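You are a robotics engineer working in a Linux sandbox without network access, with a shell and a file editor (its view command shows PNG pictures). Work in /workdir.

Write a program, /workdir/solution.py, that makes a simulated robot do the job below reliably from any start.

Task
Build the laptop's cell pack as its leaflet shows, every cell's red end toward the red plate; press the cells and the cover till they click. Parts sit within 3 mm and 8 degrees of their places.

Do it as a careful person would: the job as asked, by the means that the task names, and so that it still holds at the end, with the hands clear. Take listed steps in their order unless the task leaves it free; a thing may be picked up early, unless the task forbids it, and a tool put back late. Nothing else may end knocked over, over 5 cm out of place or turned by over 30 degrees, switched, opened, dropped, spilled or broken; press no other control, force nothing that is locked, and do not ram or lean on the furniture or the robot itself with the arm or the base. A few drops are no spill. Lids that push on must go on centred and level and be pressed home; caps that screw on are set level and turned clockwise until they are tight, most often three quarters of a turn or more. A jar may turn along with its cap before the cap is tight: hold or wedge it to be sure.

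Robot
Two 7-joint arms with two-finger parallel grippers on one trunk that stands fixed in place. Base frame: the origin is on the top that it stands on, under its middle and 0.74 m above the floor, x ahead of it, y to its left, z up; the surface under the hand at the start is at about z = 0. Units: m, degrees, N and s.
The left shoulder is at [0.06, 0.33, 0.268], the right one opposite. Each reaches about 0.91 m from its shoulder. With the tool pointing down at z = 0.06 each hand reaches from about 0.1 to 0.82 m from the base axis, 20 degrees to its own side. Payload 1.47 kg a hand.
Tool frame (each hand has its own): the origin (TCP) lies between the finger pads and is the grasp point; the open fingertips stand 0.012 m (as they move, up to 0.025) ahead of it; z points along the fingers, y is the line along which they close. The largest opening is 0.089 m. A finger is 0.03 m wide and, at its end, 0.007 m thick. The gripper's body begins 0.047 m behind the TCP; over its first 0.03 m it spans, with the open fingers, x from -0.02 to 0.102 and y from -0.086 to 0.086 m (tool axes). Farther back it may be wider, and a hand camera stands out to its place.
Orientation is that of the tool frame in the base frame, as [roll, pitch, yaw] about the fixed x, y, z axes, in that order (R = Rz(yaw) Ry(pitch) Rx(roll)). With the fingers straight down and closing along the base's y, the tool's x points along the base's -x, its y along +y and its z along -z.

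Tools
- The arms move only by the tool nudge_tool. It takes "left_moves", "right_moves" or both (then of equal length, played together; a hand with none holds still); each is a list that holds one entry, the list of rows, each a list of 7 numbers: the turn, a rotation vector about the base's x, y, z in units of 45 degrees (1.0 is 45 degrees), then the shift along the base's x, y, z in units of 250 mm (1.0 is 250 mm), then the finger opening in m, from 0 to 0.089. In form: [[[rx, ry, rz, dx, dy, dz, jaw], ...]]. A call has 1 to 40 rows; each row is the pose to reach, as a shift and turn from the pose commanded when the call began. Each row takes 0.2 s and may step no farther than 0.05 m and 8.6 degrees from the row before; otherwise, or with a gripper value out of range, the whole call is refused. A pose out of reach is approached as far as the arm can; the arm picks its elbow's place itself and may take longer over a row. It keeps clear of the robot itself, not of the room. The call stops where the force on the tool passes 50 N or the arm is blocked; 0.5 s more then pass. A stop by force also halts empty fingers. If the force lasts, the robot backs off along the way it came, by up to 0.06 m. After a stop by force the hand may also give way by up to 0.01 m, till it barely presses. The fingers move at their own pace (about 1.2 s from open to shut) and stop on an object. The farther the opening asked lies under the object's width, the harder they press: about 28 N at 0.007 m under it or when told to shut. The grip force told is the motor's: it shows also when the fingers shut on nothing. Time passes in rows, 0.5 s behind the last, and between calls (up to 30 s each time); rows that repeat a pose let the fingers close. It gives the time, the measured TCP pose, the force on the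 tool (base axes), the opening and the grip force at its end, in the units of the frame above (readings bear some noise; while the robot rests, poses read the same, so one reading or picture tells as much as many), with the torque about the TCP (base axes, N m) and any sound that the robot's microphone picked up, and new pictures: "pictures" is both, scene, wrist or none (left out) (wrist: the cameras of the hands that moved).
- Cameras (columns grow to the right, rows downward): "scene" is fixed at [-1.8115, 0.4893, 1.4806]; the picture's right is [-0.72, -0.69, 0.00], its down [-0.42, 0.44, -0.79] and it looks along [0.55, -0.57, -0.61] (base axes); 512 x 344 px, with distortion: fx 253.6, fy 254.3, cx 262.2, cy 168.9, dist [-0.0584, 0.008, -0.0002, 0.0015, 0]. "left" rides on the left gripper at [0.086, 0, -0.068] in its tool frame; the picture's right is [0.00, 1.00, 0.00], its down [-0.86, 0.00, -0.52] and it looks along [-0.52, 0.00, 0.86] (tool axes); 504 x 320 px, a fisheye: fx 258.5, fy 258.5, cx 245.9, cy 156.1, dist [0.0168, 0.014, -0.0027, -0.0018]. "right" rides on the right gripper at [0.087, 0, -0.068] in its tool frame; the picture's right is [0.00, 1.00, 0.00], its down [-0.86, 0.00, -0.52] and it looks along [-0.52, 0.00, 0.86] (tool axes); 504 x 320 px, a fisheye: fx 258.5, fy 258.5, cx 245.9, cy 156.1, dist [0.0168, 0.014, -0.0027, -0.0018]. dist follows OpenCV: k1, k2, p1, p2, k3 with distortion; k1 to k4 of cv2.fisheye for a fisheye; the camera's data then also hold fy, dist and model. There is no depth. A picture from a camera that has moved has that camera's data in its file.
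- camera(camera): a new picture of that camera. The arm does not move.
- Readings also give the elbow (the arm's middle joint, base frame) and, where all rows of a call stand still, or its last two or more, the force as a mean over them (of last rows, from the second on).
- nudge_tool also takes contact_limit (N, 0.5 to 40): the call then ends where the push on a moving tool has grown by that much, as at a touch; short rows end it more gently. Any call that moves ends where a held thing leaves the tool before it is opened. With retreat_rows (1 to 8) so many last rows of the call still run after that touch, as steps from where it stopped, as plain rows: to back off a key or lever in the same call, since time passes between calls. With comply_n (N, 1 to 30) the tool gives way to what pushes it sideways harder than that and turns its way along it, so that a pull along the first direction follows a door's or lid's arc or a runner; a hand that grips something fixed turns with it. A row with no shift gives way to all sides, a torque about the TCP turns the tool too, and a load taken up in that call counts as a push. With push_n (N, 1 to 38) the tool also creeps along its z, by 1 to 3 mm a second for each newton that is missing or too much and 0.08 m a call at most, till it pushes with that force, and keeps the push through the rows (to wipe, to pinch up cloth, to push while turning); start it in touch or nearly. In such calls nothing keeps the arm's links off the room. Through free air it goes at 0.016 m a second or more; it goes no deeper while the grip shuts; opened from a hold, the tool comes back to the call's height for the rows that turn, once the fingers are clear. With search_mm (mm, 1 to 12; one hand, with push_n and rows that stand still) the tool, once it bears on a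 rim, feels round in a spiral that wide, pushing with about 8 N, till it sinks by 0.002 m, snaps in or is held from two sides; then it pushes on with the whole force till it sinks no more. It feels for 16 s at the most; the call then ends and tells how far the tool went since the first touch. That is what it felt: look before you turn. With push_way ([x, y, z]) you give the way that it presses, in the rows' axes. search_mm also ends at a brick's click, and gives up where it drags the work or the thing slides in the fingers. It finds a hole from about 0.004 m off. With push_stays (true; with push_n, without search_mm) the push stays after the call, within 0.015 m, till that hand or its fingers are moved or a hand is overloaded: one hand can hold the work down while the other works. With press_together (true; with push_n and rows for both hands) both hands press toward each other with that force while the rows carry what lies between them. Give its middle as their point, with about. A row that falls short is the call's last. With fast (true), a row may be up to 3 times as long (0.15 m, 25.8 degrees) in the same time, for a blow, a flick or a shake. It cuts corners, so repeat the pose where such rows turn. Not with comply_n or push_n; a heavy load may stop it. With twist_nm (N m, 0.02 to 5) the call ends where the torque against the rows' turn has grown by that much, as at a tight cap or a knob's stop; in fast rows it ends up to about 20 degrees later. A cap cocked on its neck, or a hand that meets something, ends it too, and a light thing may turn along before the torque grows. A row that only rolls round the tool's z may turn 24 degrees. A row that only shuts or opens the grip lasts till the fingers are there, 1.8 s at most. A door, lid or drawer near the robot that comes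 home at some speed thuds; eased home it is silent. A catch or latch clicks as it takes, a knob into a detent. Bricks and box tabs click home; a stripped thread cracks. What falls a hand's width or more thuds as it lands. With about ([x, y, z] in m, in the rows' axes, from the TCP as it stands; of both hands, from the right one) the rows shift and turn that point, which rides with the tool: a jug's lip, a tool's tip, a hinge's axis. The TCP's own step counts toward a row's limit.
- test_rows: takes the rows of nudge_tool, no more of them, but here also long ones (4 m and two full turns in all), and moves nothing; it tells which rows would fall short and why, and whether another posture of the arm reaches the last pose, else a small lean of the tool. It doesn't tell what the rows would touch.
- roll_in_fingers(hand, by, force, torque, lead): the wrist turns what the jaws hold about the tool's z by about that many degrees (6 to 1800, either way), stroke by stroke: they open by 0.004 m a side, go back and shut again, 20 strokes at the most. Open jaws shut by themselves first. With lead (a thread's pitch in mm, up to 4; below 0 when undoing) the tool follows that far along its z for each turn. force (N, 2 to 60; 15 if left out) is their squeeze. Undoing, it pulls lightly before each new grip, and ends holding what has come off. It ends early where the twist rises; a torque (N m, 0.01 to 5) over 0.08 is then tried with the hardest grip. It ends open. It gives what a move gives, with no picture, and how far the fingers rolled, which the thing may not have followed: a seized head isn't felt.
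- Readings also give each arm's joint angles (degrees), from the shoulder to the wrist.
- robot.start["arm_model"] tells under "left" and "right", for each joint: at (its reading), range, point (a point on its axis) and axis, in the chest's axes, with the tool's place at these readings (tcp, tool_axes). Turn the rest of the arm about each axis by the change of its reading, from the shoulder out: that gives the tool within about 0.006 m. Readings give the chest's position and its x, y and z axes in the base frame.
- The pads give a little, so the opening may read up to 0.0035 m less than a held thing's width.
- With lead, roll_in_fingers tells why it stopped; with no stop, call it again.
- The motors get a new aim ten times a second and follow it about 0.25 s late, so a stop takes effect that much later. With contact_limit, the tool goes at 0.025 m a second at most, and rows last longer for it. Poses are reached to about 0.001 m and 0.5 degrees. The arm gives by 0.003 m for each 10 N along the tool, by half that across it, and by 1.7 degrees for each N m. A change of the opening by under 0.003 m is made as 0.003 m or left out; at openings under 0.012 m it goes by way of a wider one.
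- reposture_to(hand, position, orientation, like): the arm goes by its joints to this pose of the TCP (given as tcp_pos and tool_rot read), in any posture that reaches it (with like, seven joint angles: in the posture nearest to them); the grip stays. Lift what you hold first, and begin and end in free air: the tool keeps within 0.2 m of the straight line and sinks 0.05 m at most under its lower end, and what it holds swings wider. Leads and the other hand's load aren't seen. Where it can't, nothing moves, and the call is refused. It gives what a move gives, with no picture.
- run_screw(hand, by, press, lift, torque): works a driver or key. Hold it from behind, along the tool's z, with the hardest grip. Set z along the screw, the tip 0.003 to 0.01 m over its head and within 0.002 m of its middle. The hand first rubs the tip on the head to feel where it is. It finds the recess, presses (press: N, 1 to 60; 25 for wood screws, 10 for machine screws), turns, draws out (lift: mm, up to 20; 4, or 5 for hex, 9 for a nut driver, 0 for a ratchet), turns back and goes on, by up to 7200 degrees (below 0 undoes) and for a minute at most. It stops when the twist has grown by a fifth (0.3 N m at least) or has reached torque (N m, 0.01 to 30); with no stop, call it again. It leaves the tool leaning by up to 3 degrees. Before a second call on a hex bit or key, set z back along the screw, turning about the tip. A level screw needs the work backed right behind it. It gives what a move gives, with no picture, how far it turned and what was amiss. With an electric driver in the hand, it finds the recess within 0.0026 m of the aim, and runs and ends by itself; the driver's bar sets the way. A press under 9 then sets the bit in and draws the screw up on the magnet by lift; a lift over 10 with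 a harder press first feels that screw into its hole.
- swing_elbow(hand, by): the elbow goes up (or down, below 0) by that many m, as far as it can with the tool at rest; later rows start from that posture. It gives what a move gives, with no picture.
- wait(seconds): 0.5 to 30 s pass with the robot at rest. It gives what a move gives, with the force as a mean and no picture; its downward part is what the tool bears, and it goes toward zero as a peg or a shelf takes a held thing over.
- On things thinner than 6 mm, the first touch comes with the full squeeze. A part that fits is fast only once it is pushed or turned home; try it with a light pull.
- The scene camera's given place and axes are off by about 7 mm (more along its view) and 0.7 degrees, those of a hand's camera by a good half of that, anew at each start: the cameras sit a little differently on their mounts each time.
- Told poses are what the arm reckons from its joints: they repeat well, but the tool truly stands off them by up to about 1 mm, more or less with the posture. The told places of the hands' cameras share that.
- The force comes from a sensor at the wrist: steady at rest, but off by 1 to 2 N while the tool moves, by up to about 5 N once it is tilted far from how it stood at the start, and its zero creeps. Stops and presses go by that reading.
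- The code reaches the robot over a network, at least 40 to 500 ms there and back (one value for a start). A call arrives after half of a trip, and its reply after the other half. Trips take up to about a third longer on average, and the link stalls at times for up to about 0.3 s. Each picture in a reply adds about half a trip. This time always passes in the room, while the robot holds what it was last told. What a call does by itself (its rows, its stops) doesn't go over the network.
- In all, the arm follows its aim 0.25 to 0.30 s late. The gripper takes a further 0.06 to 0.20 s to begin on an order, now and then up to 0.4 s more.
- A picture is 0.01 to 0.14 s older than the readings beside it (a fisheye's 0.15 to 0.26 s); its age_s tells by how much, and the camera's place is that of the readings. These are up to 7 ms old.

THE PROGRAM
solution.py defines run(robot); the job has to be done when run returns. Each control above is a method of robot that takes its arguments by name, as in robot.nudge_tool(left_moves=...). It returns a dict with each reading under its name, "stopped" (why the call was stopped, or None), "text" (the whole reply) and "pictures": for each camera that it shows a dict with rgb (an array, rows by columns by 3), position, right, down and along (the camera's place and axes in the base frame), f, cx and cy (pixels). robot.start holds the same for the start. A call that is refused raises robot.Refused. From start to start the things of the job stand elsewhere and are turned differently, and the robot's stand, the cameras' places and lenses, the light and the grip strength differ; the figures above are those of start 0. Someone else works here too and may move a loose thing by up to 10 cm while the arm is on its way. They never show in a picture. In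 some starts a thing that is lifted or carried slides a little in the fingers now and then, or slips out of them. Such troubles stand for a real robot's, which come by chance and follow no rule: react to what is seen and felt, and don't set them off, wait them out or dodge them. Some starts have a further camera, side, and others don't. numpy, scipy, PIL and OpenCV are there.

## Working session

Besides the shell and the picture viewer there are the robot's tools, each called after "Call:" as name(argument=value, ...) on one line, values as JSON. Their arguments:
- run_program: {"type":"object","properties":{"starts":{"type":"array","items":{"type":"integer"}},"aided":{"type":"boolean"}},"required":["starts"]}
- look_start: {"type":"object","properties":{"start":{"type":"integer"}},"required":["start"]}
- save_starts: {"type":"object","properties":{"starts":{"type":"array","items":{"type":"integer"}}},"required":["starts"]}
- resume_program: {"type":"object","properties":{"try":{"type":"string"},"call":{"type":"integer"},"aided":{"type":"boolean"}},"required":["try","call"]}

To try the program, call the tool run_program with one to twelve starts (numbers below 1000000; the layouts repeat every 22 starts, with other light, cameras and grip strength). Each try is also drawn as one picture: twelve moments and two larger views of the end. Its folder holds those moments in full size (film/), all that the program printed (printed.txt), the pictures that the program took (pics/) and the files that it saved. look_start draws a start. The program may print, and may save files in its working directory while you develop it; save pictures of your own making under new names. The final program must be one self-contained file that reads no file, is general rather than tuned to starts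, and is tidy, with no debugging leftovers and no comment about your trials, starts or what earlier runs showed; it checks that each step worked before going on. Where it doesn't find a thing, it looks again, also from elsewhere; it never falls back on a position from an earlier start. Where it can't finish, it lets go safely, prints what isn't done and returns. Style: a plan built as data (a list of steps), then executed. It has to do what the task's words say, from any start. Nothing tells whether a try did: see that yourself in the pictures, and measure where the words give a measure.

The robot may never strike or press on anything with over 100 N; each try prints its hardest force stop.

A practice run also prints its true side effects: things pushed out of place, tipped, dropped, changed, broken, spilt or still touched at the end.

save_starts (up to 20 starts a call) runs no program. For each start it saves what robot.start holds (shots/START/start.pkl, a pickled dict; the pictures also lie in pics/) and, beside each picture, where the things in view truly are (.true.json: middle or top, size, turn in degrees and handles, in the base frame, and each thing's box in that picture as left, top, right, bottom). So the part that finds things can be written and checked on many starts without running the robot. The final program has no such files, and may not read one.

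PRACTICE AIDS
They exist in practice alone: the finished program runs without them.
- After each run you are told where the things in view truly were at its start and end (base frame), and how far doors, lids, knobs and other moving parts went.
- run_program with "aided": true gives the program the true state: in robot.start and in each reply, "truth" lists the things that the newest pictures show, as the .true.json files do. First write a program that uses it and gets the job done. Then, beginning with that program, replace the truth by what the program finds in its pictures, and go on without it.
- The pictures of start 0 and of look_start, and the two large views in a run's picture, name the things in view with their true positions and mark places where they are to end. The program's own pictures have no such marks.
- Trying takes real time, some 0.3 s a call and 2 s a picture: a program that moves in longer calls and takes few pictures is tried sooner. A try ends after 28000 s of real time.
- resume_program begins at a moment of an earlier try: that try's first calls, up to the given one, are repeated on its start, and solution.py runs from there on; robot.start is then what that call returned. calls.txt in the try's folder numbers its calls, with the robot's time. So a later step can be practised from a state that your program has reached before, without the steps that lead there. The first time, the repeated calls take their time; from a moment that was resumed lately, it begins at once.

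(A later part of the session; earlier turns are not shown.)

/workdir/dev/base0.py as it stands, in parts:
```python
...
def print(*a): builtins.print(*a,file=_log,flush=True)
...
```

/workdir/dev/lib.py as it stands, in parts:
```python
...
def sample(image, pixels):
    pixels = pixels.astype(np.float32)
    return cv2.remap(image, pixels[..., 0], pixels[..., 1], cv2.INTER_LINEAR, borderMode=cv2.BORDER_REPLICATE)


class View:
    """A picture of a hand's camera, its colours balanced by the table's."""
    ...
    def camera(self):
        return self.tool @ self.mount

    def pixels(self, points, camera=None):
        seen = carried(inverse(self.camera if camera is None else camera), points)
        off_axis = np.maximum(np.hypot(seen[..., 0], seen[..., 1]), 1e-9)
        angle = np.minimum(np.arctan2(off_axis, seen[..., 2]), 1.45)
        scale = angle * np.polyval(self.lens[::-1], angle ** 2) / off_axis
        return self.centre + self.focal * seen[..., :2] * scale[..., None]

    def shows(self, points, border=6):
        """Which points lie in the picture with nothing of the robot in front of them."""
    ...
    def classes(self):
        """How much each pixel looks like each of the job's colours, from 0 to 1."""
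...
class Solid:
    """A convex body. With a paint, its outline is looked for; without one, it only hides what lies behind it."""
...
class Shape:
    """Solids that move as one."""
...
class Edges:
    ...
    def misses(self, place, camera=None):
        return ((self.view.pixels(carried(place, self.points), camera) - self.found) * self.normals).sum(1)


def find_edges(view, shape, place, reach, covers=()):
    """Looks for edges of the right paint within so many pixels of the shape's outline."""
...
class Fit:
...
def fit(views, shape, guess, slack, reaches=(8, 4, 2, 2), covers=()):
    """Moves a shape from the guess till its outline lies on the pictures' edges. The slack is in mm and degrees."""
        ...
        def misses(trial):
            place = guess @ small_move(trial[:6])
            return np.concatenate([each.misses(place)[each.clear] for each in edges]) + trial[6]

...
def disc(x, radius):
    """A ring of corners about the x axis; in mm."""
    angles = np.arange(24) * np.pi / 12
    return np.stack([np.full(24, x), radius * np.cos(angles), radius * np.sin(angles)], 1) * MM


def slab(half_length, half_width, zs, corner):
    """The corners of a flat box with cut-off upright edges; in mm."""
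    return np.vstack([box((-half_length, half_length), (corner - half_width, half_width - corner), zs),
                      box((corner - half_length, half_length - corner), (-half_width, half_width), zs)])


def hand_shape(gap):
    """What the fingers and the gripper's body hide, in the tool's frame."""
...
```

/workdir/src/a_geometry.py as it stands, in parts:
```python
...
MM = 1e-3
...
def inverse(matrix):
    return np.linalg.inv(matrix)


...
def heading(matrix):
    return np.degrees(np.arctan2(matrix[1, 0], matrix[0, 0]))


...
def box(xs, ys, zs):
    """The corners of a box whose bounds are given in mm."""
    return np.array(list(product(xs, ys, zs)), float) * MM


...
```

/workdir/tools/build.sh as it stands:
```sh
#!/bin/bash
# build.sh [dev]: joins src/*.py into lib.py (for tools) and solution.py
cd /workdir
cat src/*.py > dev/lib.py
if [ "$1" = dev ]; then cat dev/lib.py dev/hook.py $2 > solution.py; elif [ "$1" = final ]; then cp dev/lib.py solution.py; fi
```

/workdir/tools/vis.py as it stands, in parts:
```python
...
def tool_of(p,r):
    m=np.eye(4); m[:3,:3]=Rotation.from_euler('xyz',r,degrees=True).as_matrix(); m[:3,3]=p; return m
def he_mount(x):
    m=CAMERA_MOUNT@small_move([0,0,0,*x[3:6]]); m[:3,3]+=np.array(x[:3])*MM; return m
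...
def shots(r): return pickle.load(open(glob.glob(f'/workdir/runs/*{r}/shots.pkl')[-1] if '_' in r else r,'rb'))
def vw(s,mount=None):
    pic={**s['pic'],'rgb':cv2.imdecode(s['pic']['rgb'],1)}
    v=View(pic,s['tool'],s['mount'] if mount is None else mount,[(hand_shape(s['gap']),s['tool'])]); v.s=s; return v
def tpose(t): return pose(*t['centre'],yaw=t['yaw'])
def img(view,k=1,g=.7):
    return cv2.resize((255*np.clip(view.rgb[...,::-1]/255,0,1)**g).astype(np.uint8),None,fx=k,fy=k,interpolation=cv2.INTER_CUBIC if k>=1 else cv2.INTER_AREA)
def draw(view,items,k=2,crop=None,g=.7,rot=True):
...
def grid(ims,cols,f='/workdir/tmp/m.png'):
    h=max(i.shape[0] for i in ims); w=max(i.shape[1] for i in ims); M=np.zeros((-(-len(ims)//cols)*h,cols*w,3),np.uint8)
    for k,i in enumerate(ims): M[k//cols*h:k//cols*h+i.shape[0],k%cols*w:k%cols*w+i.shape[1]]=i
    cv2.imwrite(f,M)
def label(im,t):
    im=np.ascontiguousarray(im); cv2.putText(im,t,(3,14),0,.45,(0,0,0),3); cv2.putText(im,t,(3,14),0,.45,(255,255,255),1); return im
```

View /workdir/tmp/m.png

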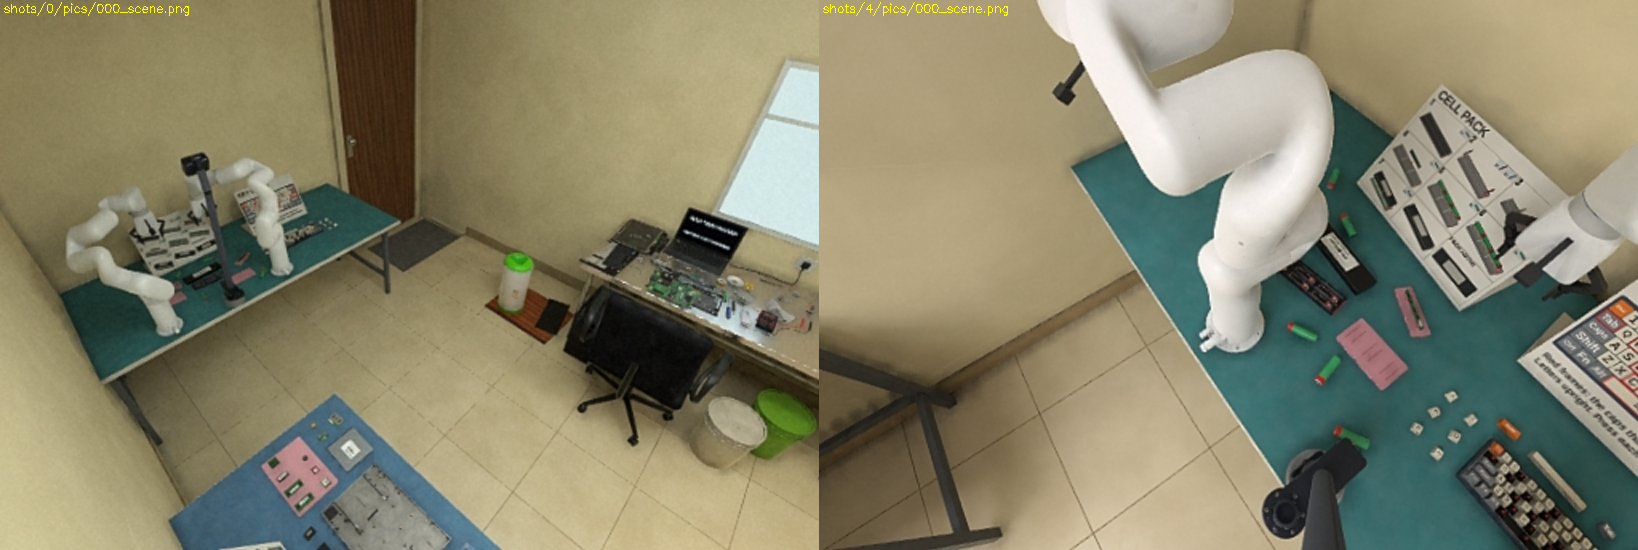

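Call:
run_program(starts=[2,6,7,9,10,12,14,16,19,20], aided=true)

```text
start 2: the program ran to its end; ended at 35 s after 16 calls; force stops 0; side effects: none; picture: runs/015_start2/film.png
truly, at the start (base frame, m): lower battery shell middle [0.213, 0.35, 0.006], turned -98.0 degrees; black contact plate middle [0.358, 0.498, 0.014], turned -87.0 degrees; white contact plate middle [0.354, 0.578, 0.014], turned -87.0 degrees; white contact plate middle [0.36, 0.458, 0.014], turned -87.0 degrees; red contact plate middle [0.356, 0.538, 0.014], turned -87.0 degrees; green guard board middle [0.354, 0.102, 0.014], turned -98.0 degrees; green lithium cell middle [0.17, 0.54, 0.009], turned -18.0 degrees; green lithium cell middle [0.457, 0.525, 0.009], turned -18.0 degrees; green lithium cell middle [0.481, 0.331, 0.009], turned -65.0 degrees; green lithium cell middle [0.337, 0.224, 0.009], turned 17.0 degrees; green lithium cell middle [0.143, 0.151, 0.009], turned -124.0 degrees; green lithium cell middle [0.226, 0.229, 0.009], turned -5.0 degrees; battery cover middle [0.466, 0.07, 0.01], turned -94.0 degrees; pink plate rack middle [0.357, 0.518, 0.006], turned -87.0 degrees; pink cell rest middle [0.258, 0.55, 0.004], turned -90.0 degrees; pink board rack middle [0.354, 0.102, 0.006], turned -98.0 degrees
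truly, at the end (base frame, m): lower battery shell middle [0.213, 0.35, 0.006], turned -98.0 degrees; black contact plate middle [0.358, 0.498, 0.014], turned -87.0 degrees; white contact plate middle [0.354, 0.578, 0.014], turned -87.0 degrees; white contact plate middle [0.36, 0.458, 0.014], turned -87.0 degrees; red contact plate middle [0.356, 0.538, 0.014], turned -87.0 degrees; green guard board middle [0.354, 0.102, 0.014], turned -98.0 degrees; green lithium cell middle [0.17, 0.54, 0.009], turned -18.0 degrees; green lithium cell middle [0.457, 0.525, 0.009], turned -18.0 degrees; green lithium cell middle [0.481, 0.331, 0.009], turned -65.0 degrees; green lithium cell middle [0.337, 0.224, 0.009], turned 17.0 degrees; green lithium cell middle [0.143, 0.151, 0.009], turned -124.0 degrees; green lithium cell middle [0.226, 0.229, 0.009], turned -5.0 degrees; battery cover middle [0.466, 0.07, 0.01], turned -94.0 degrees; pink cell rest middle [0.258, 0.55, 0.004], turned -90.0 degrees; letter m keycap middle [0.274, -0.052, 0.006], turned -105.0 degrees; letter y keycap middle [0.326, -0.052, 0.006], turned 80.0 degrees

start 6: the program ran to its end; ended at 35 s after 16 calls; force stops 0; side effects: none; picture: runs/015_start6/film.png
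truly, at the start (base frame, m): lower battery shell middle [0.197, 0.356, 0.006], turned -100.0 degrees; black contact plate middle [0.367, 0.559, 0.014], turned -112.0 degrees; white contact plate middle [0.397, 0.633, 0.014], turned -112.0 degrees; red contact plate middle [0.382, 0.596, 0.014], turned -112.0 degrees; green guard board middle [0.38, 0.072, 0.014], turned -89.0 degrees; green lithium cell middle [0.219, 0.705, 0.009], turned -104.0 degrees; green lithium cell middle [0.446, 0.415, 0.009], turned -168.0 degrees; green lithium cell middle [0.139, 0.526, 0.014], turned -26.0 degrees; green lithium cell middle [0.41, 0.172, 0.009], turned -11.0 degrees; green lithium cell middle [0.169, 0.158, 0.009], turned -116.0 degrees; green lithium cell middle [0.162, 0.003, 0.009], turned -56.0 degrees; battery cover middle [0.331, 0.33, 0.01], turned -74.0 degrees; pink cell rest middle [0.161, 0.571, 0.004], turned -116.0 degrees; pink board rack middle [0.38, 0.072, 0.006], turned -89.0 degrees; letter y keycap middle [0.326, -0.052, 0.006], turned 80.0 degrees; enter keycap middle [0.369, -0.163, 0.006], turned -84.0 degrees
truly, at the end (base frame, m): lower battery shell middle [0.197, 0.356, 0.006], turned -100.0 degrees; black contact plate middle [0.367, 0.559, 0.014], turned -112.0 degrees; white contact plate middle [0.397, 0.633, 0.014], turned -112.0 degrees; white contact plate middle [0.352, 0.522, 0.014], turned -112.0 degrees; red contact plate middle [0.382, 0.596, 0.014], turned -112.0 degrees; green guard board middle [0.38, 0.072, 0.014], turned -89.0 degrees; green lithium cell middle [0.219, 0.705, 0.009], turned -104.0 degrees; green lithium cell middle [0.446, 0.415, 0.009], turned -168.0 degrees; green lithium cell middle [0.139,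 0.526, 0.014], turned -26.0 degrees; green lithium cell middle [0.41, 0.172, 0.009], turned -11.0 degrees; green lithium cell middle [0.169, 0.158, 0.009], turned -116.0 degrees; green lithium cell middle [0.162, 0.003, 0.009], turned -56.0 degrees; battery cover middle [0.331, 0.33, 0.01], turned -74.0 degrees; letter y keycap middle [0.326, -0.052, 0.006], turned 80.0 degrees; letter m keycap middle [0.274, -0.052, 0.006], turned -105.0 degrees; pink plate rack middle [0.375, 0.578, 0.006], turned -112.0 degrees

start 7: the program ran to its end; ended at 32 s after 12 calls; force stops 0; side effects: none; picture: runs/015_start7/film.png
truly, at the start (base frame, m): lower battery shell middle [0.292, -0.088, 0.006], turned -62.0 degrees; black contact plate middle [0.353, 0.15, 0.014], turned -87.0 degrees; white contact plate middle [0.348, 0.23, 0.014], turned -87.0 degrees; white contact plate middle [0.355, 0.11, 0.014], turned -87.0 degrees; red contact plate middle [0.35, 0.19, 0.014], turned -87.0 degrees; green guard board middle [0.42, -0.252, 0.014], turned -102.0 degrees; green lithium cell middle [0.149, 0.232, 0.009], turned -88.0 degrees; green lithium cell middle [0.438, 0.219, 0.009], turned 99.0 degrees; green lithium cell middle [0.091, -0.045, 0.009], turned -140.0 degrees; green lithium cell middle [0.163, -0.135, 0.009], turned -64.0 degrees; green lithium cell middle [0.411, -0.378, 0.009], turned -29.0 degrees; green lithium cell middle [0.148, -0.244, 0.009], turned 94.0 degrees; battery cover middle [0.437, -0.041, 0.01], turned 89.0 degrees; pink board rack middle [0.42, -0.252, 0.006], turned -102.0 degrees; battery leaflet middle [0.618, -0.088, 0.133], turned -97.0 degrees; pink plate rack middle [0.351, 0.17, 0.006], turned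 -87.0 degrees
truly, at the end (base frame, m): lower battery shell middle [0.292, -0.088, 0.006], turned -62.0 degrees; black contact plate middle [0.353, 0.15, 0.014], turned -87.0 degrees; white contact plate middle [0.348, 0.23, 0.014], turned -87.0 degrees; white contact plate middle [0.355, 0.11, 0.014], turned -87.0 degrees; red contact plate middle [0.35, 0.19, 0.014], turned -87.0 degrees; green guard board middle [0.42, -0.252, 0.014], turned -102.0 degrees; green lithium cell middle [0.149, 0.232, 0.009], turned -88.0 degrees; green lithium cell middle [0.438, 0.219, 0.009], turned 99.0 degrees; green lithium cell middle [0.091, -0.045, 0.009], turned -140.0 degrees; green lithium cell middle [0.163, -0.135, 0.009], turned -64.0 degrees; green lithium cell middle [0.411, -0.378, 0.009], turned -29.0 degrees; green lithium cell middle [0.148, -0.244, 0.009], turned 94.0 degrees; battery cover middle [0.437, -0.041, 0.01], turned 89.0 degrees; pink cell rest middle [0.258, 0.15, 0.004], turned -90.0 degrees; pink plate rack middle [0.351, 0.17, 0.006], turned -87.0 degrees; battery leaflet middle [0.618, -0.088, 0.133], turned -97.0 degrees

start 9: the program ran to its end; ended at 29 s after 12 calls; force stops 0; side effects: none; picture: runs/015_start9/film.png
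truly, at the start (base frame, m): lower battery shell middle [0.254, -0.062, 0.006], turned -93.0 degrees; black contact plate middle [0.38, 0.133, 0.014], turned -91.0 degrees; white contact plate middle [0.381, 0.213, 0.014], turned -91.0 degrees; white contact plate middle [0.379, 0.093, 0.014], turned -91.0 degrees; red contact plate middle [0.38, 0.173, 0.014], turned -91.0 degrees; green guard board middle [0.352, -0.307, 0.014], turned -92.0 degrees; green lithium cell middle [0.306, 0.298, 0.009], turned -33.0 degrees; green lithium cell middle [0.468, 0.298, 0.009], turned -52.0 degrees; green lithium cell middle [0.153, 0.108, 0.009], turned -59.0 degrees; green lithium cell middle [0.109, -0.191, 0.009], turned -115.0 degrees; green lithium cell middle [0.174, -0.209, 0.009], turned -56.0 degrees; green lithium cell middle [0.226, -0.36, 0.014], turned -84.0 degrees; battery cover middle [0.361, -0.071, 0.01], turned -91.0 degrees; pink plate rack middle [0.38, 0.153, 0.006], turned -91.0 degrees; battery leaflet middle [0.61, -0.02, 0.133], turned -71.0 degrees; pink board rack middle [0.352, -0.307, 0.006], turned -92.0 degrees
truly, at the end (base frame, m): lower battery shell middle [0.254, -0.062, 0.006], turned -93.0 degrees; black contact plate middle [0.38, 0.133, 0.014], turned -91.0 degrees; white contact plate middle [0.381, 0.213, 0.014], turned -91.0 degrees; white contact plate middle [0.379, 0.093, 0.014], turned -91.0 degrees; red contact plate middle [0.38, 0.173, 0.014], turned -91.0 degrees; green guard board middle [0.352, -0.307, 0.014], turned -92.0 degrees; green lithium cell middle [0.306, 0.298, 0.009], turned -33.0 degrees; green lithium cell middle [0.468, 0.298, 0.009], turned -52.0 degrees; green lithium cell middle [0.153,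 0.108, 0.009], turned -59.0 degrees; green lithium cell middle [0.109, -0.191, 0.009], turned -115.0 degrees; green lithium cell middle [0.174, -0.209, 0.009], turned -56.0 degrees; green lithium cell middle [0.226, -0.36, 0.014], turned -84.0 degrees; battery cover middle [0.361, -0.071, 0.01], turned -91.0 degrees; pink cell rest middle [0.263, 0.162, 0.004], turned -90.0 degrees; pink plate rack middle [0.38, 0.153, 0.006], turned -91.0 degrees; battery leaflet middle [0.61, -0.02, 0.133], turned -71.0 degrees

start 10: the program ran to its end; ended at 33 s after 13 calls; force stops 0; side effects: none; picture: runs/015_start10/film.png
truly, at the start (base frame, m): lower battery shell middle [0.442, -0.153, 0.006], turned 92.0 degrees; black contact plate middle [0.416, 0.045, 0.014], turned -100.0 degrees; white contact plate middle [0.43, 0.124, 0.014], turned -100.0 degrees; white contact plate middle [0.41, 0.005, 0.014], turned -100.0 degrees; red contact plate middle [0.423, 0.084, 0.014], turned -100.0 degrees; green guard board middle [0.348, -0.371, 0.014], turned -86.0 degrees; green lithium cell middle [0.341, 0.227, 0.009], turned -166.0 degrees; green lithium cell middle [0.136, -0.118, 0.009], turned -10.0 degrees; green lithium cell middle [0.232, 0.032, 0.014], turned 16.0 degrees; green lithium cell middle [0.262, -0.182, 0.009], turned -70.0 degrees; green lithium cell middle [0.449, -0.338, 0.009], turned 141.0 degrees; green lithium cell middle [0.167, -0.474, 0.013], turned -153.0 degrees; battery cover middle [0.354, -0.183, 0.01], turned -87.0 degrees; pink plate rack middle [0.42, 0.065, 0.006], turned -100.0 degrees; pink board rack middle [0.348, -0.371, 0.006], turned -86.0 degrees; pink cell rest middle [0.254, 0.059, 0.004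], turned -91.0 degrees
truly, at the end (base frame, m): lower battery shell middle [0.442, -0.153, 0.006], turned 92.0 degrees; black contact plate middle [0.416, 0.045, 0.014], turned -100.0 degrees; white contact plate middle [0.43, 0.124, 0.014], turned -100.0 degrees; white contact plate middle [0.41, 0.005, 0.014], turned -100.0 degrees; red contact plate middle [0.423, 0.084, 0.014], turned -100.0 degrees; green guard board middle [0.348, -0.371, 0.014], turned -86.0 degrees; green lithium cell middle [0.341, 0.227, 0.009], turned -166.0 degrees; green lithium cell middle [0.136, -0.118, 0.009], turned -10.0 degrees; green lithium cell middle [0.232, 0.032, 0.014], turned 16.0 degrees; green lithium cell middle [0.262, -0.182, 0.009], turned -70.0 degrees; green lithium cell middle [0.449, -0.338, 0.009], turned 141.0 degrees; green lithium cell middle [0.167, -0.474, 0.013], turned -153.0 degrees; battery cover middle [0.354, -0.183, 0.01], turned -87.0 degrees; pink cell rest middle [0.254, 0.059, 0.004], turned -91.0 degrees; pink plate rack middle [0.42, 0.065, 0.006], turned -100.0 degrees; battery leaflet middle [0.633, -0.075, 0.133], turned -92.0 degrees

start 12: the program ran to its end; ended at 28 s after 12 calls; force stops 0; side effects: none; picture: runs/015_start12/film.png
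truly, at the start (base frame, m): lower battery shell middle [0.267, -0.083, 0.006], turned -89.0 degrees; black contact plate middle [0.352, 0.167, 0.014], turned -88.0 degrees; white contact plate middle [0.35, 0.247, 0.014], turned -88.0 degrees; white contact plate middle [0.354, 0.127, 0.014], turned -88.0 degrees; red contact plate middle [0.351, 0.207, 0.014], turned -88.0 degrees; green guard board middle [0.347, -0.296, 0.014], turned -72.0 degrees; green lithium cell middle [0.096, 0.19, 0.009], turned 86.0 degrees; green lithium cell middle [0.186, -0.022, 0.009], turned 96.0 degrees; green lithium cell middle [0.135, -0.14, 0.009], turned 17.0 degrees; green lithium cell middle [0.451, -0.256, 0.009], turned 83.0 degrees; green lithium cell middle [0.349, -0.399, 0.009], turned 15.0 degrees; green lithium cell middle [0.192, -0.27, 0.013], turned 172.0 degrees; battery cover middle [0.352, -0.065, 0.01], turned -88.0 degrees; battery leaflet middle [0.508, 0.041, 0.133], turned -89.0 degrees; pink plate rack middle [0.352, 0.187, 0.006], turned -88.0 degrees; pink board rack middle [0.347, -0.296, 0.006], turned -72.0 degrees
truly, at the end (base frame, m): lower battery shell middle [0.267, -0.083, 0.006], turned -89.0 degrees; black contact plate middle [0.352, 0.167, 0.014], turned -88.0 degrees; white contact plate middle [0.35, 0.247, 0.014], turned -88.0 degrees; white contact plate middle [0.354, 0.127, 0.014], turned -88.0 degrees; red contact plate middle [0.351, 0.207, 0.014], turned -88.0 degrees; green guard board middle [0.347, -0.296, 0.014], turned -72.0 degrees; green lithium cell middle [0.096, 0.19, 0.009], turned 86.0 degrees; green lithium cell middle [0.186, -0.022, 0.009], turned 96.0 degrees; green lithium cell middle [0.135, -0.14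, 0.009], turned 17.0 degrees; green lithium cell middle [0.451, -0.256, 0.009], turned 83.0 degrees; green lithium cell middle [0.349, -0.399, 0.009], turned 15.0 degrees; green lithium cell middle [0.192, -0.27, 0.013], turned 172.0 degrees; battery cover middle [0.352, -0.065, 0.01], turned -88.0 degrees; battery leaflet middle [0.508, 0.041, 0.133], turned -89.0 degrees; pink plate rack middle [0.352, 0.187, 0.006], turned -88.0 degrees; pink cell rest middle [0.258, 0.15, 0.004], turned -90.0 degrees

start 14: the program ran to its end; ended at 30 s after 12 calls; force stops 0; side effects: none; picture: runs/015_start14/film.png
truly, at the start (base frame, m): lower battery shell middle [0.148, 0.023, 0.006], turned 83.0 degrees; black contact plate middle [0.429, 0.13, 0.014], turned -100.0 degrees; white contact plate middle [0.443, 0.209, 0.014], turned -100.0 degrees; white contact plate middle [0.422, 0.091, 0.014], turned -100.0 degrees; red contact plate middle [0.436, 0.169, 0.014], turned -100.0 degrees; green guard board middle [0.426, -0.269, 0.014], turned -76.0 degrees; green lithium cell middle [0.198, 0.197, 0.012], turned -20.0 degrees; green lithium cell middle [0.223, -0.062, 0.009], turned 75.0 degrees; green lithium cell middle [0.458, -0.123, 0.009], turned -111.0 degrees; green lithium cell middle [0.115, -0.211, 0.009], turned 99.0 degrees; green lithium cell middle [0.374, -0.217, 0.009], turned -79.0 degrees; green lithium cell middle [0.169, -0.152, 0.009], turned -120.0 degrees; battery cover middle [0.318, -0.057, 0.01], turned -72.0 degrees; pink plate rack middle [0.432, 0.15, 0.006], turned -100.0 degrees; pink cell rest middle [0.26, 0.166, 0.004], turned -90.0 degrees; pink board rack middle [0.426, -0.269, 0.006], turned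 -76.0 degrees
truly, at the end (base frame, m): lower battery shell middle [0.148, 0.023, 0.006], turned 83.0 degrees; black contact plate middle [0.429, 0.13, 0.014], turned -100.0 degrees; white contact plate middle [0.443, 0.209, 0.014], turned -100.0 degrees; white contact plate middle [0.422, 0.091, 0.014], turned -100.0 degrees; red contact plate middle [0.436, 0.169, 0.014], turned -100.0 degrees; green guard board middle [0.426, -0.269, 0.014], turned -76.0 degrees; green lithium cell middle [0.198, 0.197, 0.012], turned -20.0 degrees; green lithium cell middle [0.223, -0.062, 0.009], turned 75.0 degrees; green lithium cell middle [0.458, -0.123, 0.009], turned -111.0 degrees; green lithium cell middle [0.115, -0.211, 0.009], turned 99.0 degrees; green lithium cell middle [0.374, -0.217, 0.009], turned -79.0 degrees; green lithium cell middle [0.169, -0.152, 0.009], turned -120.0 degrees; battery cover middle [0.318, -0.057, 0.01], turned -72.0 degrees; pink cell rest middle [0.26, 0.166, 0.004], turned -90.0 degrees; pink plate rack middle [0.432, 0.15, 0.006], turned -100.0 degrees; battery leaflet middle [0.643, -0.125, 0.133], turned -81.0 degrees

start 16: the program ran to its end; ended at 37 s after 17 calls; force stops 0; side effects: none; picture: runs/015_start16/film.png
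truly, at the start (base frame, m): lower battery shell middle [0.162, 0.014, 0.006], turned -48.0 degrees; black contact plate middle [0.355, 0.218, 0.014], turned -87.0 degrees; white contact plate middle [0.351, 0.298, 0.014], turned -87.0 degrees; white contact plate middle [0.356, 0.178, 0.014], turned -87.0 degrees; red contact plate middle [0.353, 0.258, 0.014], turned -87.0 degrees; green guard board middle [0.321, -0.214, 0.014], turned -86.0 degrees; green lithium cell middle [0.35, 0.391, 0.009], turned 102.0 degrees; green lithium cell middle [0.433, 0.249, 0.009], turned 92.0 degrees; green lithium cell middle [0.453, 0.143, 0.009], turned 88.0 degrees; green lithium cell middle [0.446, 0.044, 0.009], turned 98.0 degrees; green lithium cell middle [0.506, -0.208, 0.009], turned -177.0 degrees; green lithium cell middle [0.158, -0.222, 0.014], turned 140.0 degrees; battery cover middle [0.369, 0.005, 0.01], turned -89.0 degrees; battery leaflet middle [0.625, 0.135, 0.133], turned -94.0 degrees; pink plate rack middle [0.354, 0.238, 0.006], turned -87.0 degrees; pink cell rest middle [0.258, 0.25, 0.004], turned -90.0 degrees
truly, at the end (base frame, m): lower battery shell middle [0.162, 0.014, 0.006], turned -48.0 degrees; black contact plate middle [0.355, 0.218, 0.014], turned -87.0 degrees; white contact plate middle [0.351, 0.298, 0.014], turned -87.0 degrees; white contact plate middle [0.356, 0.178, 0.014], turned -87.0 degrees; red contact plate middle [0.353, 0.258, 0.014], turned -87.0 degrees; green guard board middle [0.321, -0.214, 0.014], turned -86.0 degrees; green lithium cell middle [0.35, 0.391, 0.009], turned 102.0 degrees; green lithium cell middle [0.433, 0.249, 0.009], turned 92.0 degrees; green lithium cell middle [0.453, 0.143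, 0.009], turned 88.0 degrees; green lithium cell middle [0.446, 0.044, 0.009], turned 98.0 degrees; green lithium cell middle [0.506, -0.208, 0.009], turned -177.0 degrees; green lithium cell middle [0.158, -0.222, 0.014], turned 140.0 degrees; battery cover middle [0.369, 0.005, 0.01], turned -89.0 degrees; pink plate rack middle [0.354, 0.238, 0.006], turned -87.0 degrees; pink cell rest middle [0.258, 0.25, 0.004], turned -90.0 degrees; pink board rack middle [0.321, -0.214, 0.006], turned -86.0 degrees

start 19: the program ran to its end; ended at 33 s after 13 calls; force stops 0; side effects: none; picture: runs/015_start19/film.png
truly, at the start (base frame, m): lower battery shell middle [0.266, -0.129, 0.006], turned -88.0 degrees; black contact plate middle [0.362, 0.105, 0.014], turned -94.0 degrees; white contact plate middle [0.368, 0.185, 0.014], turned -94.0 degrees; white contact plate middle [0.359, 0.065, 0.014], turned -94.0 degrees; red contact plate middle [0.365, 0.145, 0.014], turned -94.0 degrees; green guard board middle [0.364, -0.345, 0.014], turned -71.0 degrees; green lithium cell middle [0.08, 0.19, 0.009], turned -40.0 degrees; green lithium cell middle [0.12, 0.091, 0.009], turned 103.0 degrees; green lithium cell middle [0.458, 0.062, 0.009], turned -68.0 degrees; green lithium cell middle [0.449, -0.145, 0.009], turned 105.0 degrees; green lithium cell middle [0.15, -0.048, 0.009], turned -135.0 degrees; green lithium cell middle [0.16, -0.308, 0.009], turned -106.0 degrees; battery cover middle [0.351, -0.093, 0.01], turned -88.0 degrees; pink plate rack middle [0.363, 0.125, 0.006], turned -94.0 degrees; pink board rack middle [0.364, -0.345, 0.006], turned -71.0 degrees; pink cell rest middle [0.258, 0.1, 0.004], turned -90.0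 degrees
truly, at the end (base frame, m): lower battery shell middle [0.266, -0.129, 0.006], turned -88.0 degrees; black contact plate middle [0.362, 0.105, 0.014], turned -94.0 degrees; white contact plate middle [0.368, 0.185, 0.014], turned -94.0 degrees; white contact plate middle [0.359, 0.065, 0.014], turned -94.0 degrees; red contact plate middle [0.365, 0.145, 0.014], turned -94.0 degrees; green guard board middle [0.364, -0.345, 0.014], turned -71.0 degrees; green lithium cell middle [0.08, 0.19, 0.009], turned -40.0 degrees; green lithium cell middle [0.12, 0.091, 0.009], turned 103.0 degrees; green lithium cell middle [0.458, 0.062, 0.009], turned -68.0 degrees; green lithium cell middle [0.449, -0.145, 0.009], turned 105.0 degrees; green lithium cell middle [0.15, -0.048, 0.009], turned -135.0 degrees; green lithium cell middle [0.16, -0.308, 0.009], turned -106.0 degrees; battery cover middle [0.351, -0.093, 0.01], turned -88.0 degrees; pink cell rest middle [0.258, 0.1, 0.004], turned -90.0 degrees; pink plate rack middle [0.363, 0.125, 0.006], turned -94.0 degrees; battery leaflet middle [0.635, -0.022, 0.133], turned -94.0 degrees

start 20: the program ran to its end; ended at 29 s after 12 calls; force stops 0; side effects: none; picture: runs/015_start20/film.png
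truly, at the start (base frame, m): lower battery shell middle [0.212, -0.088, 0.006], turned -108.0 degrees; black contact plate middle [0.432, 0.139, 0.014], turned -88.0 degrees; white contact plate middle [0.429, 0.219, 0.014], turned -88.0 degrees; white contact plate middle [0.433, 0.099, 0.014], turned -88.0 degrees; red contact plate middle [0.431, 0.179, 0.014], turned -88.0 degrees; green guard board middle [0.356, -0.285, 0.014], turned -90.0 degrees; green lithium cell middle [0.524, 0.262, 0.009], turned 139.0 degrees; green lithium cell middle [0.444, -0.042, 0.009], turned 68.0 degrees; green lithium cell middle [0.263, 0.059, 0.009], turned 23.0 degrees; green lithium cell middle [0.072, -0.206, 0.009], turned 13.0 degrees; green lithium cell middle [0.457, -0.228, 0.009], turned -31.0 degrees; green lithium cell middle [0.461, -0.135, 0.009], turned -58.0 degrees; battery cover middle [0.359, -0.055, 0.01], turned -81.0 degrees; battery leaflet middle [0.636, -0.11, 0.133], turned -94.0 degrees; pink board rack middle [0.356, -0.285, 0.006], turned -90.0 degrees; pink plate rack middle [0.431, 0.159, 0.006], turned -88.0 degrees
truly, at the end (base frame, m): lower battery shell middle [0.212, -0.088, 0.006], turned -108.0 degrees; black contact plate middle [0.432, 0.139, 0.014], turned -88.0 degrees; white contact plate middle [0.429, 0.219, 0.014], turned -88.0 degrees; white contact plate middle [0.433, 0.099, 0.014], turned -88.0 degrees; red contact plate middle [0.431, 0.179, 0.014], turned -88.0 degrees; green guard board middle [0.356, -0.285, 0.014], turned -90.0 degrees; green lithium cell middle [0.524, 0.262, 0.009], turned 139.0 degrees; green lithium cell middle [0.444, -0.042, 0.009], turned 68.0 degrees; green lithium cell middle [0.263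, 0.059, 0.009], turned 23.0 degrees; green lithium cell middle [0.072, -0.206, 0.009], turned 13.0 degrees; green lithium cell middle [0.457, -0.228, 0.009], turned -31.0 degrees; green lithium cell middle [0.461, -0.135, 0.009], turned -58.0 degrees; battery cover middle [0.359, -0.055, 0.01], turned -81.0 degrees; pink cell rest middle [0.258, 0.15, 0.004], turned -90.0 degrees; pink plate rack middle [0.431, 0.159, 0.006], turned -88.0 degrees; battery leaflet middle [0.636, -0.11, 0.133], turned -94.0 degrees
```

```bash
cd /workdir && cat > tools/t1.py <<'E'
from vis import *
COL=dict(table=(90,70,0),green=(0,255,0),red=(0,0,255),pink=(255,120,255),white=(255,255,255),dark=(0,140,140))
ims=[]
for a in sys.argv[1:]:
    r,ids=a.split(':'); A=shots(r)
    for i in ids.split(','):
        v=vw(A[int(i)]); c=v.classes()
        xs=np.arange(.75,0,-.002); ys=v.camera[1,3]+np.arange(.45,-.45,-.002)
        P=np.stack([*np.meshgrid(xs,ys,indexing='ij'),np.zeros((len(xs),len(ys)))+.005],-1); px=v.pixels(P); sh=v.shows(P)[...,None]
        ims+=[label(sample(img(v),px)*sh,a),np.clip(sum(sample(c[k],px)[...,None]*np.array(COL[k]) for k in COL),0,255).astype(np.uint8)*sh]
grid(ims,4)
E
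python3 tools/t1.py 014_start0:6 014_start4:6 015_start12:2 015_start9:5 015_start14:6 015_start16:3 015_start6:5 015_start10:7
```

```text
(no output)
```

View /workdir/tmp/m.png

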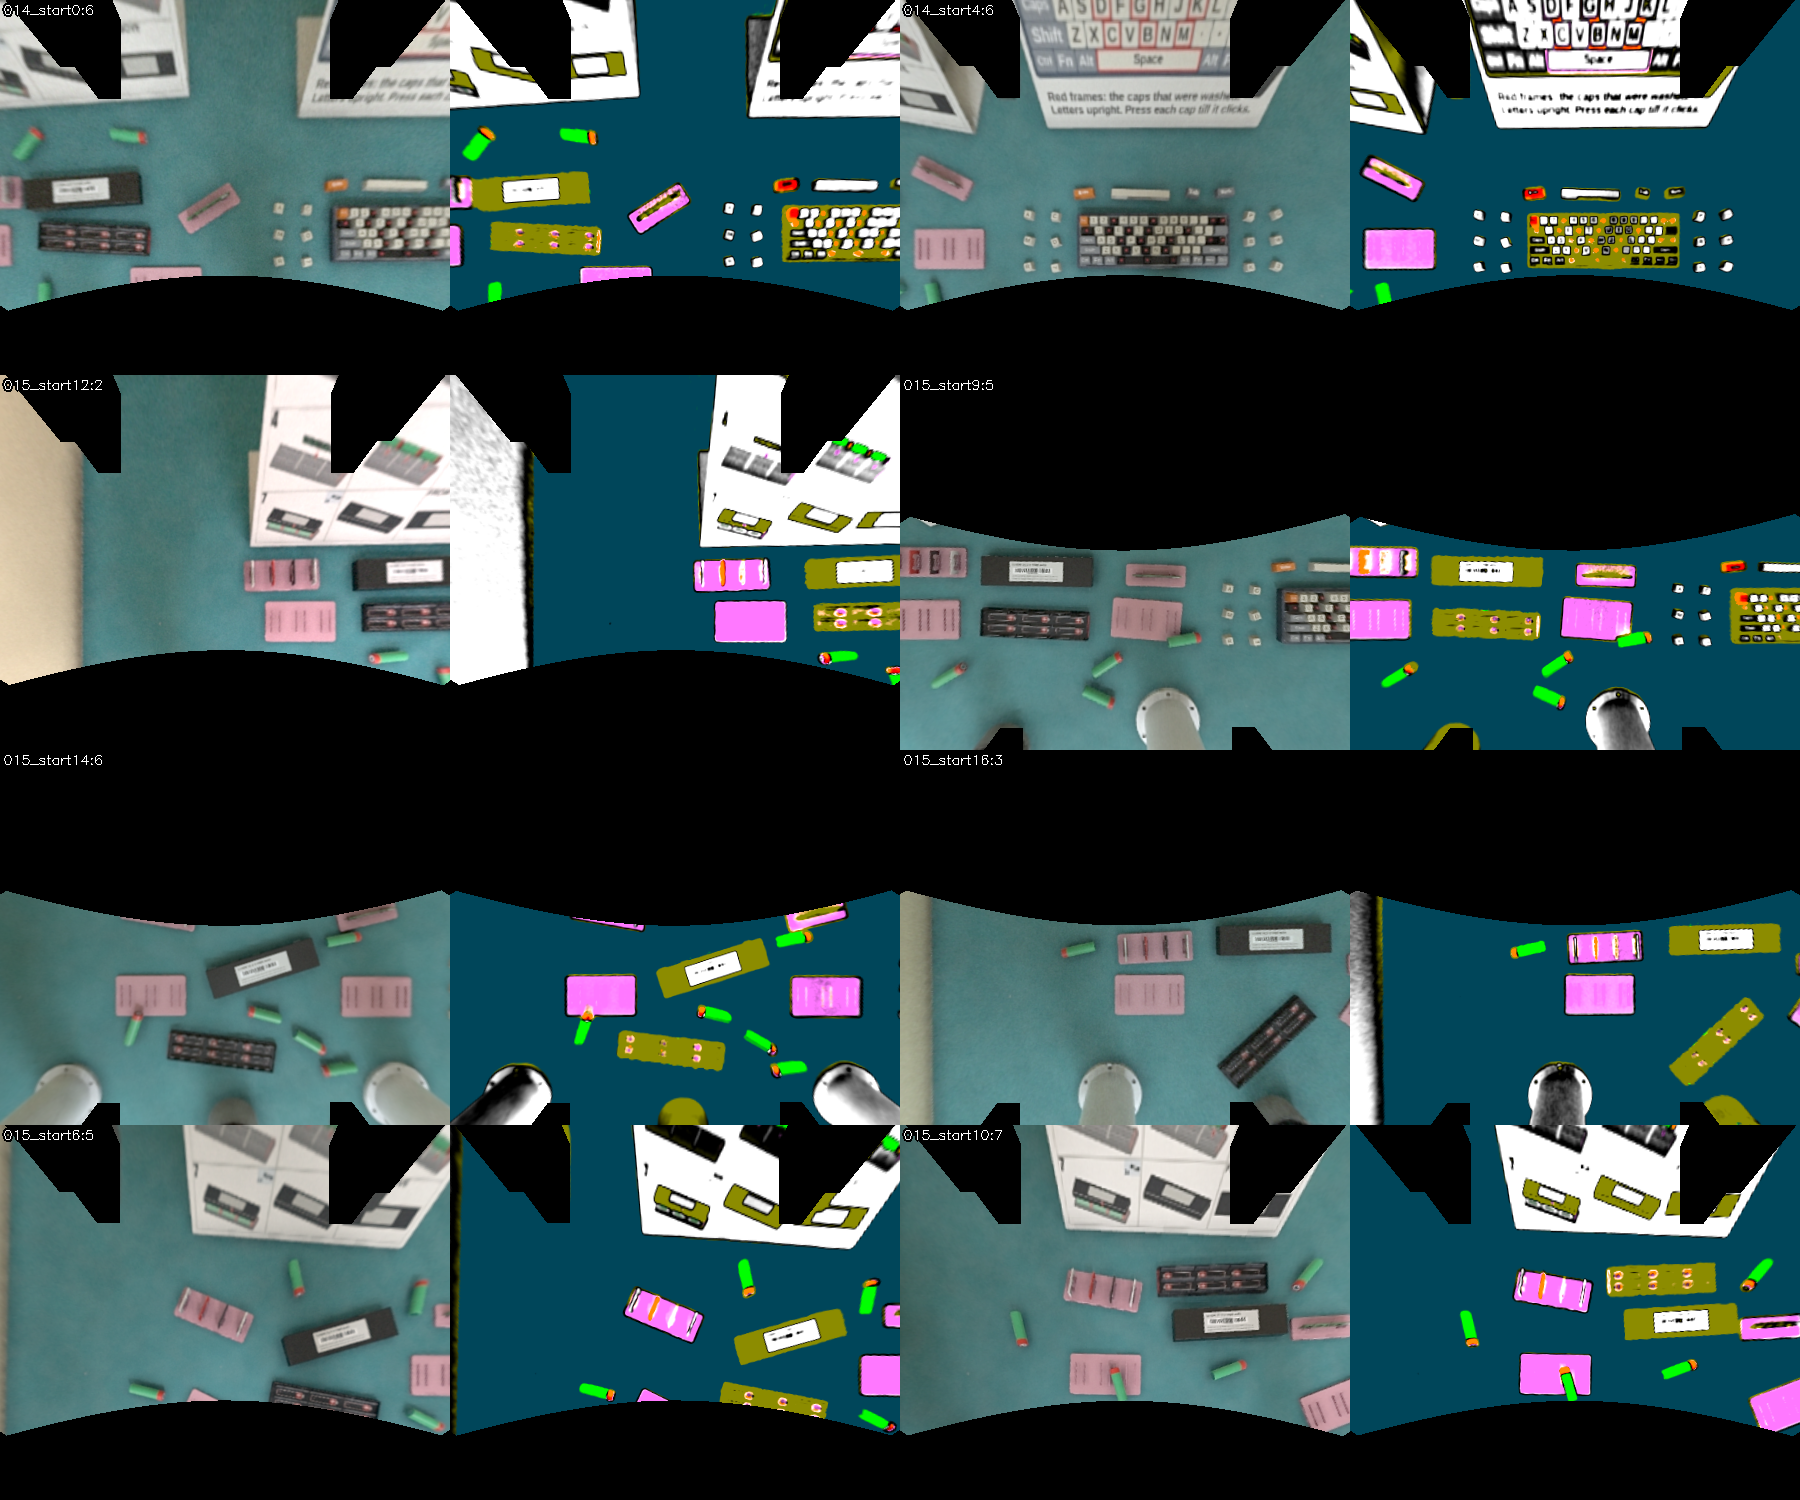

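```bash
cd /workdir && cat > tools/v3.py <<'E'
from vis import *
HE=pickle.load(open('tmp/views.pkl','rb'))[1]
def load(run):
    st=int(run.split('start')[1]); out=[]
    for s in pickle.load(open(f'runs/{run}/shots.pkl','rb')):
        T=tool_of(s['tcp'],s['rot']); v=View(s['pic'],T,he_mount(HE[st,s['hand']]),[(hand_shape(s['gap']),T)]); v.s=s; out.append(v)
    return out
def cell(r=9.1,a=-32.5,b=21.5,c=32.5,ch=.5):
    return Shape(Solid(np.vstack([disc(a,r-ch),disc(a+ch,r),disc(b,r)]),'green'),Solid(np.vstack([disc(b,r),disc(c-ch,r),disc(c,r-ch)]),'red'))
def cover(a=109,b=29,h=10,lx=0,ly=0,la=45,lb=20):
    return Shape(Solid(box((-a,a),(-b,b),(-10,h)),'case',4*MM),Solid(box((lx-la,lx+la),(ly-lb,ly+lb),(h+.05,h+.1)),'white'))
def rack(a=75,b=30,h=4,c=3,z=0): return Shape(Solid(slab(a,b,(z,h),c),'pink',4*MM))
def plate(paint):
    return lambda a=1.5,b=23.5,h=9:Shape(Solid(box((-a,a),(-b,b),(-h,h)),paint,1.5*MM))
def items(runs,name,z=None,far=.2,skip=lambda v:False):
    out=[]
    for run in runs:
        for v in load(run):
            for t in v.s['truth']:
                if name in t['name'] and np.linalg.norm(v.camera[:3,3]-t['centre'])<far and not skip(v) and t['centre'][2]<.0145 and (name!='lithium' or t['centre'][2]<.01):
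                    P=tpose(t)
                    if z is not None: P[2,3]=z
                    if v.shows(P[None,:3,3]).all() or name!='lithium': out.append([v,P])
    return out
def tuned(make,p,V,slack,its=3,step=.25):
    def cost(shape):
        c=n=0
        for v,S in V:
            e=find_edges(v,shape,S,2); m=e.misses(S)[e.clear]; c+=np.log1p((m/.4)**2).sum(); n+=len(m)
        return c/n
    for it in range(its):
        r=[]
        for k in V:
            f=fit([k[0]],make(**p),k[1],slack,(6,3,2)); d=inverse(k[1])@f.place; r.append([*d[:3,3]*1e3,heading(d),f.match,f.count]); k[1]=f.place
        V=[k for k,x in zip(V,r) if x[4]>.4 and x[5]>20]
        for k in p:
            c=[cost(make(**{**p,k:p[k]+d})) for d in(-step,0,step)]
            den=c[0]+c[2]-2*c[1]; d=np.clip(step*.5*(c[0]-c[2])/den,-3*step,3*step) if den>0 else 2*step*np.sign(c[0]-c[2])
            p[k]=round(float(p[k]+d),2)
        if it in(0,its-1): print(len(V),p,round(c[1],3),np.mean(r,0),np.std(r,0),flush=True)
    return [draw(v,[(make(**p),S,())],2,(460,300)) for v,S in V[::max(1,len(V)//4)][:4]]
if __name__=='__main__':
    R=['009_start17','010_start17','012_start17','006_start11','006_start17','006_start19','007_start19']; flat=[3,3,0,0,0,3]
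    ims=tuned(cell,dict(r=9.1,a=-32.5,b=21.5,c=32.5,ch=.5),items(R,'lithium',.0092),flat,4)
    ims+=tuned(cover,dict(a=109,b=29,h=10,lx=0,ly=0,la=45,lb=20),items(R,'cover',.01,.22)[::2],flat,6)
    ims+=tuned(rack,dict(a=75,b=30,h=4,c=3),items(R,'plate rack',0,.25),flat,4)
    ims+=tuned(rack,dict(a=60,b=22,h=4,c=3),items(R,'board rack',0,.3),flat,4)
    grid(ims,4)
E
tools/build.sh; python3 tools/v3.py
```

```text
36 {'r': 9.06, 'a': -32.47, 'b': 22.25, 'c': 32.03, 'ch': 0.41} 0.507 [ 0.32  0.09  0.   -0.02  0.9  86.86] [0.64 0.35 0.   0.37 0.09 9.5 ]
36 {'r': 9.11, 'a': -32.37, 'b': 21.92, 'c': 32.02, 'ch': 0.45} 0.38 [ 0.01 -0.    0.   -0.    0.94 85.  ] [0.01 0.   0.   0.02 0.05 9.33]
45 {'a': 108.5, 'b': 28.25, 'h': 9.5, 'lx': 0.5, 'ly': -0.5, 'la': 44.79, 'lb': 20.7} 0.738 [ -0.28  -0.61   0.    -0.24   0.82 137.29] [ 1.84  0.83  0.    0.22  0.14 66.5 ]
43 {'a': 108.02, 'b': 28.37, 'h': 9.24, 'lx': -0.68, 'ly': -3.85, 'la': 44.15, 'lb': 23.61} 0.526 [  0.05   0.04   0.    -0.01   0.72 159.98] [ 0.15  0.06  0.    0.03  0.09 51.57]
8 {'a': 74.87, 'b': 30.02, 'h': 4.01, 'c': 3.5} 0.332 [ 0.33 -0.02  0.    0.04  0.5  36.91] [ 0.44  0.21  0.    0.11  0.48 48.58]
8 {'a': 74.9, 'b': 30.04, 'h': 4.02, 'c': 3.68} 0.255 [ -0.    -0.     0.    -0.     0.94 105.25] [0.   0.   0.   0.   0.04 6.78]
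26 {'a': 60.07, 'b': 22.19, 'h': 4.07, 'c': 3.5} 0.405 [ 0.13 -0.34  0.   -0.22  0.59 29.02] [ 0.4   0.47  0.    0.34  0.43 30.78]
26 {'a': 60.0, 'b': 22.23, 'h': 4.27, 'c': 3.97} 0.263 [-0.02 -0.01  0.   -0.01  0.83 57.88] [ 0.04  0.03  0.    0.03  0.17 22.58]
```

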